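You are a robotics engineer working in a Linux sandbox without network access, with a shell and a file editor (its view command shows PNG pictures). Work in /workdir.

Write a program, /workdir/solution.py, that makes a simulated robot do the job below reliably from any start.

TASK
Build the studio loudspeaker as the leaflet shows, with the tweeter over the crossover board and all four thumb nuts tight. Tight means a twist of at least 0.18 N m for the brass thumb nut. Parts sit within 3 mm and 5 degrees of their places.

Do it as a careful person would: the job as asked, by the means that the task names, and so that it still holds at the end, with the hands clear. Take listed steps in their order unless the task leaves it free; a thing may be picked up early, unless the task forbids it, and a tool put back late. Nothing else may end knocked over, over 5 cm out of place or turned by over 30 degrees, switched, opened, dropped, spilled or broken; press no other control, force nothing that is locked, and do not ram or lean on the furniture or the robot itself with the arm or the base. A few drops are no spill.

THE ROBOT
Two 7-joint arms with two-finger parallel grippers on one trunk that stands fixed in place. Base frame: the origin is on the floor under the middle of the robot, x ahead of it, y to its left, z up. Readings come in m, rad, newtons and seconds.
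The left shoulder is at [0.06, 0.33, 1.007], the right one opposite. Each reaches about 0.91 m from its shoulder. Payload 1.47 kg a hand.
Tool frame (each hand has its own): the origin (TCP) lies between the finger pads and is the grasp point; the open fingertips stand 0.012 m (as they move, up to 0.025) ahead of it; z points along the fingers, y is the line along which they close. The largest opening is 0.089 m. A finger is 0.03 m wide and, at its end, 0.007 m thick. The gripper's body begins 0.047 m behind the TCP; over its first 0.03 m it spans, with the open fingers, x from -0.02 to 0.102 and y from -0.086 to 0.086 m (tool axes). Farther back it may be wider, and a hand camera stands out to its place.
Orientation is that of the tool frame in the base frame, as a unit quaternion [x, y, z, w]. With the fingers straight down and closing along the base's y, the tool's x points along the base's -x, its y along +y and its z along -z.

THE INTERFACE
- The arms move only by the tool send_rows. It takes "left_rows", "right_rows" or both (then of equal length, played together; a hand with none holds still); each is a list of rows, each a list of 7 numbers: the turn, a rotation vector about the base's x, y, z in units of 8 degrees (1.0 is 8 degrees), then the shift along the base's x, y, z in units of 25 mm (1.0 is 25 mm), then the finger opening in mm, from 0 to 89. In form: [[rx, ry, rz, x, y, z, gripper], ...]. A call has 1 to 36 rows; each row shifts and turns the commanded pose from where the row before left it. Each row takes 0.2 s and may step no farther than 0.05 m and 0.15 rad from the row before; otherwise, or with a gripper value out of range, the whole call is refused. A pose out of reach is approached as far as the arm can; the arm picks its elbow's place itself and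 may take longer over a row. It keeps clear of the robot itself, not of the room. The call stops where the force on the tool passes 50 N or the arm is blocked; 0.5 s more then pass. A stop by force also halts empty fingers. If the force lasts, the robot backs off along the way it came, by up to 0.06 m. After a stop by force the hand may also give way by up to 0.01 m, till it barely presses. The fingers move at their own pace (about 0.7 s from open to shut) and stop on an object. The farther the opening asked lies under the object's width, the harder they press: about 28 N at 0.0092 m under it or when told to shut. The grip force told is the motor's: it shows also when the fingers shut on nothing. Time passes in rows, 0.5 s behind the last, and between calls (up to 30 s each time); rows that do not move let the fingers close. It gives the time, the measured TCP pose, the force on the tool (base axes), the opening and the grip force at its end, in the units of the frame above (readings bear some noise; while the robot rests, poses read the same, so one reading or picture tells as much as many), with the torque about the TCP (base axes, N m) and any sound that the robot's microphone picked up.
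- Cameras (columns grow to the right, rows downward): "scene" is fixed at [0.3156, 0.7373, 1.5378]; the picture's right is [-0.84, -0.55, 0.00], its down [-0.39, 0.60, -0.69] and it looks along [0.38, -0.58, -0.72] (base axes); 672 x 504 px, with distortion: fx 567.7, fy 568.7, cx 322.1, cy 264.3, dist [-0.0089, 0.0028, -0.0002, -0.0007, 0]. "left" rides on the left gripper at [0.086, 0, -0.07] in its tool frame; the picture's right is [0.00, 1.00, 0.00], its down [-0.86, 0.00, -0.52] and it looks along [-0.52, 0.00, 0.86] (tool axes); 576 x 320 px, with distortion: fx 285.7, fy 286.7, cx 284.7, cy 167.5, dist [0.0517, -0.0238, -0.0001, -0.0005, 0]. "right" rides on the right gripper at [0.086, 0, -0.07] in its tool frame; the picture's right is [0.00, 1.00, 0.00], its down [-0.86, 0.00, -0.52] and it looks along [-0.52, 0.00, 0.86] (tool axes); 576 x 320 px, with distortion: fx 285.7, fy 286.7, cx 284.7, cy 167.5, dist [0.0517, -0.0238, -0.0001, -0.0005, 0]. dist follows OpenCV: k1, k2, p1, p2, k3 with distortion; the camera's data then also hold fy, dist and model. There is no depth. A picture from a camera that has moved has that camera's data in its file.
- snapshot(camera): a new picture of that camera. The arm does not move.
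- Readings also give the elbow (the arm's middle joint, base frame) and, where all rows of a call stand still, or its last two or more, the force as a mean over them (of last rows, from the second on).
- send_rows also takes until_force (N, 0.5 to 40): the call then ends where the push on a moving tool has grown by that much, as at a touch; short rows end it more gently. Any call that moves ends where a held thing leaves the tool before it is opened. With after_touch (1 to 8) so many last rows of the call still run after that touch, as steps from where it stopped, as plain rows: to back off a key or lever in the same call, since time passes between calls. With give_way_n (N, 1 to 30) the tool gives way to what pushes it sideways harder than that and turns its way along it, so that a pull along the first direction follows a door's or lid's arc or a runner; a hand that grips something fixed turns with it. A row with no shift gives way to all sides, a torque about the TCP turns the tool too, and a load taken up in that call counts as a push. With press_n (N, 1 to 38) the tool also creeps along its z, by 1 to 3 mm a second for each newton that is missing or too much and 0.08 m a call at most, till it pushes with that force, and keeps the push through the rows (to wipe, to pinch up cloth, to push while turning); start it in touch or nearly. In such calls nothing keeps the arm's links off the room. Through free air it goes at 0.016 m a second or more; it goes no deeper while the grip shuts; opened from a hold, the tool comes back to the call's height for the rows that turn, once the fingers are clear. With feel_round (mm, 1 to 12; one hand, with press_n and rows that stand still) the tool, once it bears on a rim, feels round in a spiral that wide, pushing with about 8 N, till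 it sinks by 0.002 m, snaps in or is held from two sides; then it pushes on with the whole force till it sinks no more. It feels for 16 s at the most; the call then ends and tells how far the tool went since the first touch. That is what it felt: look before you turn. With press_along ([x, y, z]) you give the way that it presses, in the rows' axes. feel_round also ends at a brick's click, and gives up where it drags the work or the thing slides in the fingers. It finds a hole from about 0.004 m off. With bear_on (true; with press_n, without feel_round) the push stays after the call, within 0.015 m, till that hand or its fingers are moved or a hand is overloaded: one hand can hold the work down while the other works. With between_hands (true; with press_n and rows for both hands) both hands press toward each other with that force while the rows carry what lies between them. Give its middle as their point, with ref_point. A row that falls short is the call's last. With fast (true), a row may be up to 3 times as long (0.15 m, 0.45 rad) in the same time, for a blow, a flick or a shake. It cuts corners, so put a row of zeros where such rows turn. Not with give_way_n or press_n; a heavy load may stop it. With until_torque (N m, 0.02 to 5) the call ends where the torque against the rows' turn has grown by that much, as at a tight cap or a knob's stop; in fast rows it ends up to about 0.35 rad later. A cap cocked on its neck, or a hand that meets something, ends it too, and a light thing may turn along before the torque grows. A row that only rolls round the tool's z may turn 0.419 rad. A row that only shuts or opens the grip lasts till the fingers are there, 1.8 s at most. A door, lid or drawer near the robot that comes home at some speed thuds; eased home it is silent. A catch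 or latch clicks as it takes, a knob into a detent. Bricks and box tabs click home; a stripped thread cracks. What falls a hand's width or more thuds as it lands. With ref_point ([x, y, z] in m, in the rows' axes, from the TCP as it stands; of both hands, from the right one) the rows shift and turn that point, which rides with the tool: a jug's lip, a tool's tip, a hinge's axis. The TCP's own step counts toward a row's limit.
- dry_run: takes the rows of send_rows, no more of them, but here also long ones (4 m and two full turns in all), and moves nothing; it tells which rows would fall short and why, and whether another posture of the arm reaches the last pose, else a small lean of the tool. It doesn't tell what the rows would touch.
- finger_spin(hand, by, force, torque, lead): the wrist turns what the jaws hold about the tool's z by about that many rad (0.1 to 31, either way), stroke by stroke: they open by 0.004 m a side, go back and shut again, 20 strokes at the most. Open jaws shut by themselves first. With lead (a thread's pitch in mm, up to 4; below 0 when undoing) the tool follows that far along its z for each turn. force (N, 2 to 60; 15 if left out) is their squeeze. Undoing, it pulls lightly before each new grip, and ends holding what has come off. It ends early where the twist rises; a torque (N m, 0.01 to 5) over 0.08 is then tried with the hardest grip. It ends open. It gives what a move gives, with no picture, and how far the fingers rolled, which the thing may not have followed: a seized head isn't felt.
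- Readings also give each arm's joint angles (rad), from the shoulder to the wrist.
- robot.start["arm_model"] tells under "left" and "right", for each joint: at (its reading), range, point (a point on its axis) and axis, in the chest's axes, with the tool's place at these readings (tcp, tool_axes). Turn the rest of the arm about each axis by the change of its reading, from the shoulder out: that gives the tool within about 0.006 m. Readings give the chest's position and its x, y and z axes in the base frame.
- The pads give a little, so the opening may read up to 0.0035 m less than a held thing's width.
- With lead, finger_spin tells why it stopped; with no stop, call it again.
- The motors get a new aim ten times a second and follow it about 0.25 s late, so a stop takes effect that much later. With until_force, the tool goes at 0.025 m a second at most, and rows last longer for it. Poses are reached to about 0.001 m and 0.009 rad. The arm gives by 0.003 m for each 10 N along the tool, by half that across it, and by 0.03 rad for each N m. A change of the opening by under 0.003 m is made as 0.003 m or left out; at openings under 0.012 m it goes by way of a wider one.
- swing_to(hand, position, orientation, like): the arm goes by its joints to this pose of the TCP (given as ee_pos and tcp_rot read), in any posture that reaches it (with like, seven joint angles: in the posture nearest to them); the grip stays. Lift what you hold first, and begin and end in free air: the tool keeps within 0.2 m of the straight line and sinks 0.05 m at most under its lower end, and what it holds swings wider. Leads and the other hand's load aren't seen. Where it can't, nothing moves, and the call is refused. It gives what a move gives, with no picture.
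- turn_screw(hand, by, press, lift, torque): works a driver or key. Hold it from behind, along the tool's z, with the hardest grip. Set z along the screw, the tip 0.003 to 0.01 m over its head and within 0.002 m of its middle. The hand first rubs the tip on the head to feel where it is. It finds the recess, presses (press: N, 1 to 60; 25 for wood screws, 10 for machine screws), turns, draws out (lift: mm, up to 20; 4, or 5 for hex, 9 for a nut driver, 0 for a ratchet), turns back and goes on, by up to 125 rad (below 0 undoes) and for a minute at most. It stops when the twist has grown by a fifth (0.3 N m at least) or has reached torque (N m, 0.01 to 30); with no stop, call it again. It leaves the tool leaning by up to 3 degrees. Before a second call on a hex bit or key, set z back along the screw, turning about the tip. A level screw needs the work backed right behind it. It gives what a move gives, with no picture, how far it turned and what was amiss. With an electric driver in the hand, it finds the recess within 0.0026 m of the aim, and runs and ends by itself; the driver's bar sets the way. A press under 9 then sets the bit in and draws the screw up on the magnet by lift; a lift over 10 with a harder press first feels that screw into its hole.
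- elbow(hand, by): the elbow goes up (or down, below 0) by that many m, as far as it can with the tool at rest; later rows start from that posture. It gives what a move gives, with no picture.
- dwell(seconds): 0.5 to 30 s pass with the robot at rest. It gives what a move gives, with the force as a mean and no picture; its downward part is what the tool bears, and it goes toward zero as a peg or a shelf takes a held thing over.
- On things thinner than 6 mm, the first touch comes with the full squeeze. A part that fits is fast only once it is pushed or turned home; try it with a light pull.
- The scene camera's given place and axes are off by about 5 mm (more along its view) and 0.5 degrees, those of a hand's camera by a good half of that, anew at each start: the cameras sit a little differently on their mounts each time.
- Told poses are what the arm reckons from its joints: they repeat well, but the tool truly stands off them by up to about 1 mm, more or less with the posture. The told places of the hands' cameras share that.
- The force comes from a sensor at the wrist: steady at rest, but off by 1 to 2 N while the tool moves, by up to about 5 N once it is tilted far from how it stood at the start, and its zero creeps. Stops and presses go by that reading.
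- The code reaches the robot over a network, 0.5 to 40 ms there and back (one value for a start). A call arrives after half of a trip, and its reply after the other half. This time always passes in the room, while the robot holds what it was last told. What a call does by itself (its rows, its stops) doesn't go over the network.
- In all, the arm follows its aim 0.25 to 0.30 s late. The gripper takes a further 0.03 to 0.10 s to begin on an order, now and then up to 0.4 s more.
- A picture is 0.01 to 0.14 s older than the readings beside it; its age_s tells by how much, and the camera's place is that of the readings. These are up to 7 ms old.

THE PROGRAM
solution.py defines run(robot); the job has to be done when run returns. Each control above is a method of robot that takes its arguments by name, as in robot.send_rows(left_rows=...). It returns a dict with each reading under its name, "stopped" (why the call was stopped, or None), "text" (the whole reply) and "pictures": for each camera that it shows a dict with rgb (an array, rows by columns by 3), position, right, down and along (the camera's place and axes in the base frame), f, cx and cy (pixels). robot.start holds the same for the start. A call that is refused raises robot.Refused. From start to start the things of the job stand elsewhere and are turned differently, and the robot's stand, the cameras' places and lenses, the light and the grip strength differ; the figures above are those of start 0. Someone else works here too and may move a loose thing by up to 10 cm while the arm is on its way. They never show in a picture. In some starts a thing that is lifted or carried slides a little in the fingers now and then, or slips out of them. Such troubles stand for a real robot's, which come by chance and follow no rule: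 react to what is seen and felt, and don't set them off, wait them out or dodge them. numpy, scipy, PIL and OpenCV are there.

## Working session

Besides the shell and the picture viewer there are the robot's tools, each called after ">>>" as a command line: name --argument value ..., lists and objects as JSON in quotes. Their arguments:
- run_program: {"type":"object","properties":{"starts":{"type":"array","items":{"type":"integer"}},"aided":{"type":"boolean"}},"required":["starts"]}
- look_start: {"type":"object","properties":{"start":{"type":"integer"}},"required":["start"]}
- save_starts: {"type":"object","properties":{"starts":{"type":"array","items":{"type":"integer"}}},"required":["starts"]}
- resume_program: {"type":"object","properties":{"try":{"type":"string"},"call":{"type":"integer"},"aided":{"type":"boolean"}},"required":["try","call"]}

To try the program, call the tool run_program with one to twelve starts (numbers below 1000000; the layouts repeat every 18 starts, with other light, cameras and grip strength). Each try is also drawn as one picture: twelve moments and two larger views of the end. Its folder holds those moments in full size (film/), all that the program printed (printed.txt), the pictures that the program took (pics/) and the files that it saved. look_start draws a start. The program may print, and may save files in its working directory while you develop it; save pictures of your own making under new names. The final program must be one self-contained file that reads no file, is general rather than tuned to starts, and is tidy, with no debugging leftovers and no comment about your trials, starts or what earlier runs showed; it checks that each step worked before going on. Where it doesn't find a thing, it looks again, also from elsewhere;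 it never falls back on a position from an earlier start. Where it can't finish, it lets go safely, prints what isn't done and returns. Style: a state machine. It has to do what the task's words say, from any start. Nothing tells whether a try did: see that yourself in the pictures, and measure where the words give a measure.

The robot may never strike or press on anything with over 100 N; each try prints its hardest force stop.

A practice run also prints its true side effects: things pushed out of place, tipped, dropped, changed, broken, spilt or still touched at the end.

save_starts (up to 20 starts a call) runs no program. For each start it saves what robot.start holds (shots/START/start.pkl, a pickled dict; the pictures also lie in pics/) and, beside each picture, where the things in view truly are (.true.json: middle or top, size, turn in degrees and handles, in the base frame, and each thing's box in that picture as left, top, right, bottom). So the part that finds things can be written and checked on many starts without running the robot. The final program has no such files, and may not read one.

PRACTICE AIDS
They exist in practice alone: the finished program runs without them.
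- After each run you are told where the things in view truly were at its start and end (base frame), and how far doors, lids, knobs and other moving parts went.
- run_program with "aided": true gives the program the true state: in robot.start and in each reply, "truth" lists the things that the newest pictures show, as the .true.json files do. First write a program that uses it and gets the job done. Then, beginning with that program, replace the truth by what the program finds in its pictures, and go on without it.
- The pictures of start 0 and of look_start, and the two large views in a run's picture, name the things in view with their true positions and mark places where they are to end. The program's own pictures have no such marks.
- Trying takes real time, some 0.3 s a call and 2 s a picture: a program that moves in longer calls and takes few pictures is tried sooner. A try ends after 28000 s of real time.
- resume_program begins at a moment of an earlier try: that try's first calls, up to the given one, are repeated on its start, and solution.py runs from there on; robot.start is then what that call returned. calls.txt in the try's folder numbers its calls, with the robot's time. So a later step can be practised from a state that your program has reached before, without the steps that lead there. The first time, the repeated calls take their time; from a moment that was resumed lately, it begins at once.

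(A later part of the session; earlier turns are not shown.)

View /workdir/my/a.png

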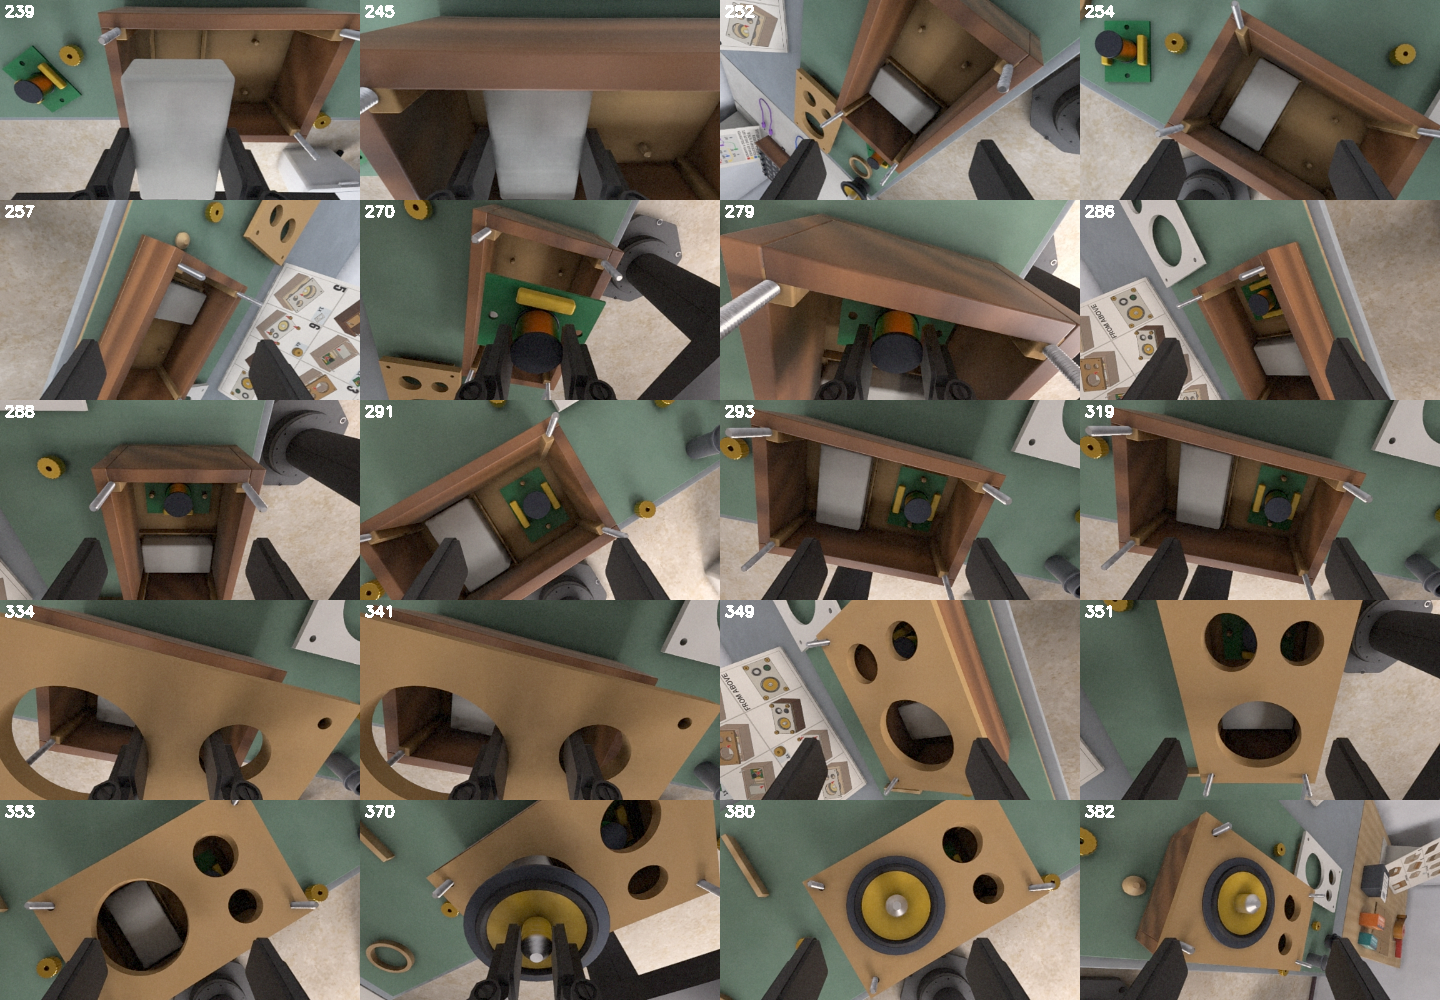

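```bash
cd /workdir && cmp solution.py my/final_051.py && echo identical && python3 -m py_compile solution.py && echo compiles && wc -l solution.py && grep -nE "open\(|pickle|np\.load|imread|imwrite|\.save\(|truth" solution.py | head -20
```

```text
identical
compiles
2278 solution.py
```

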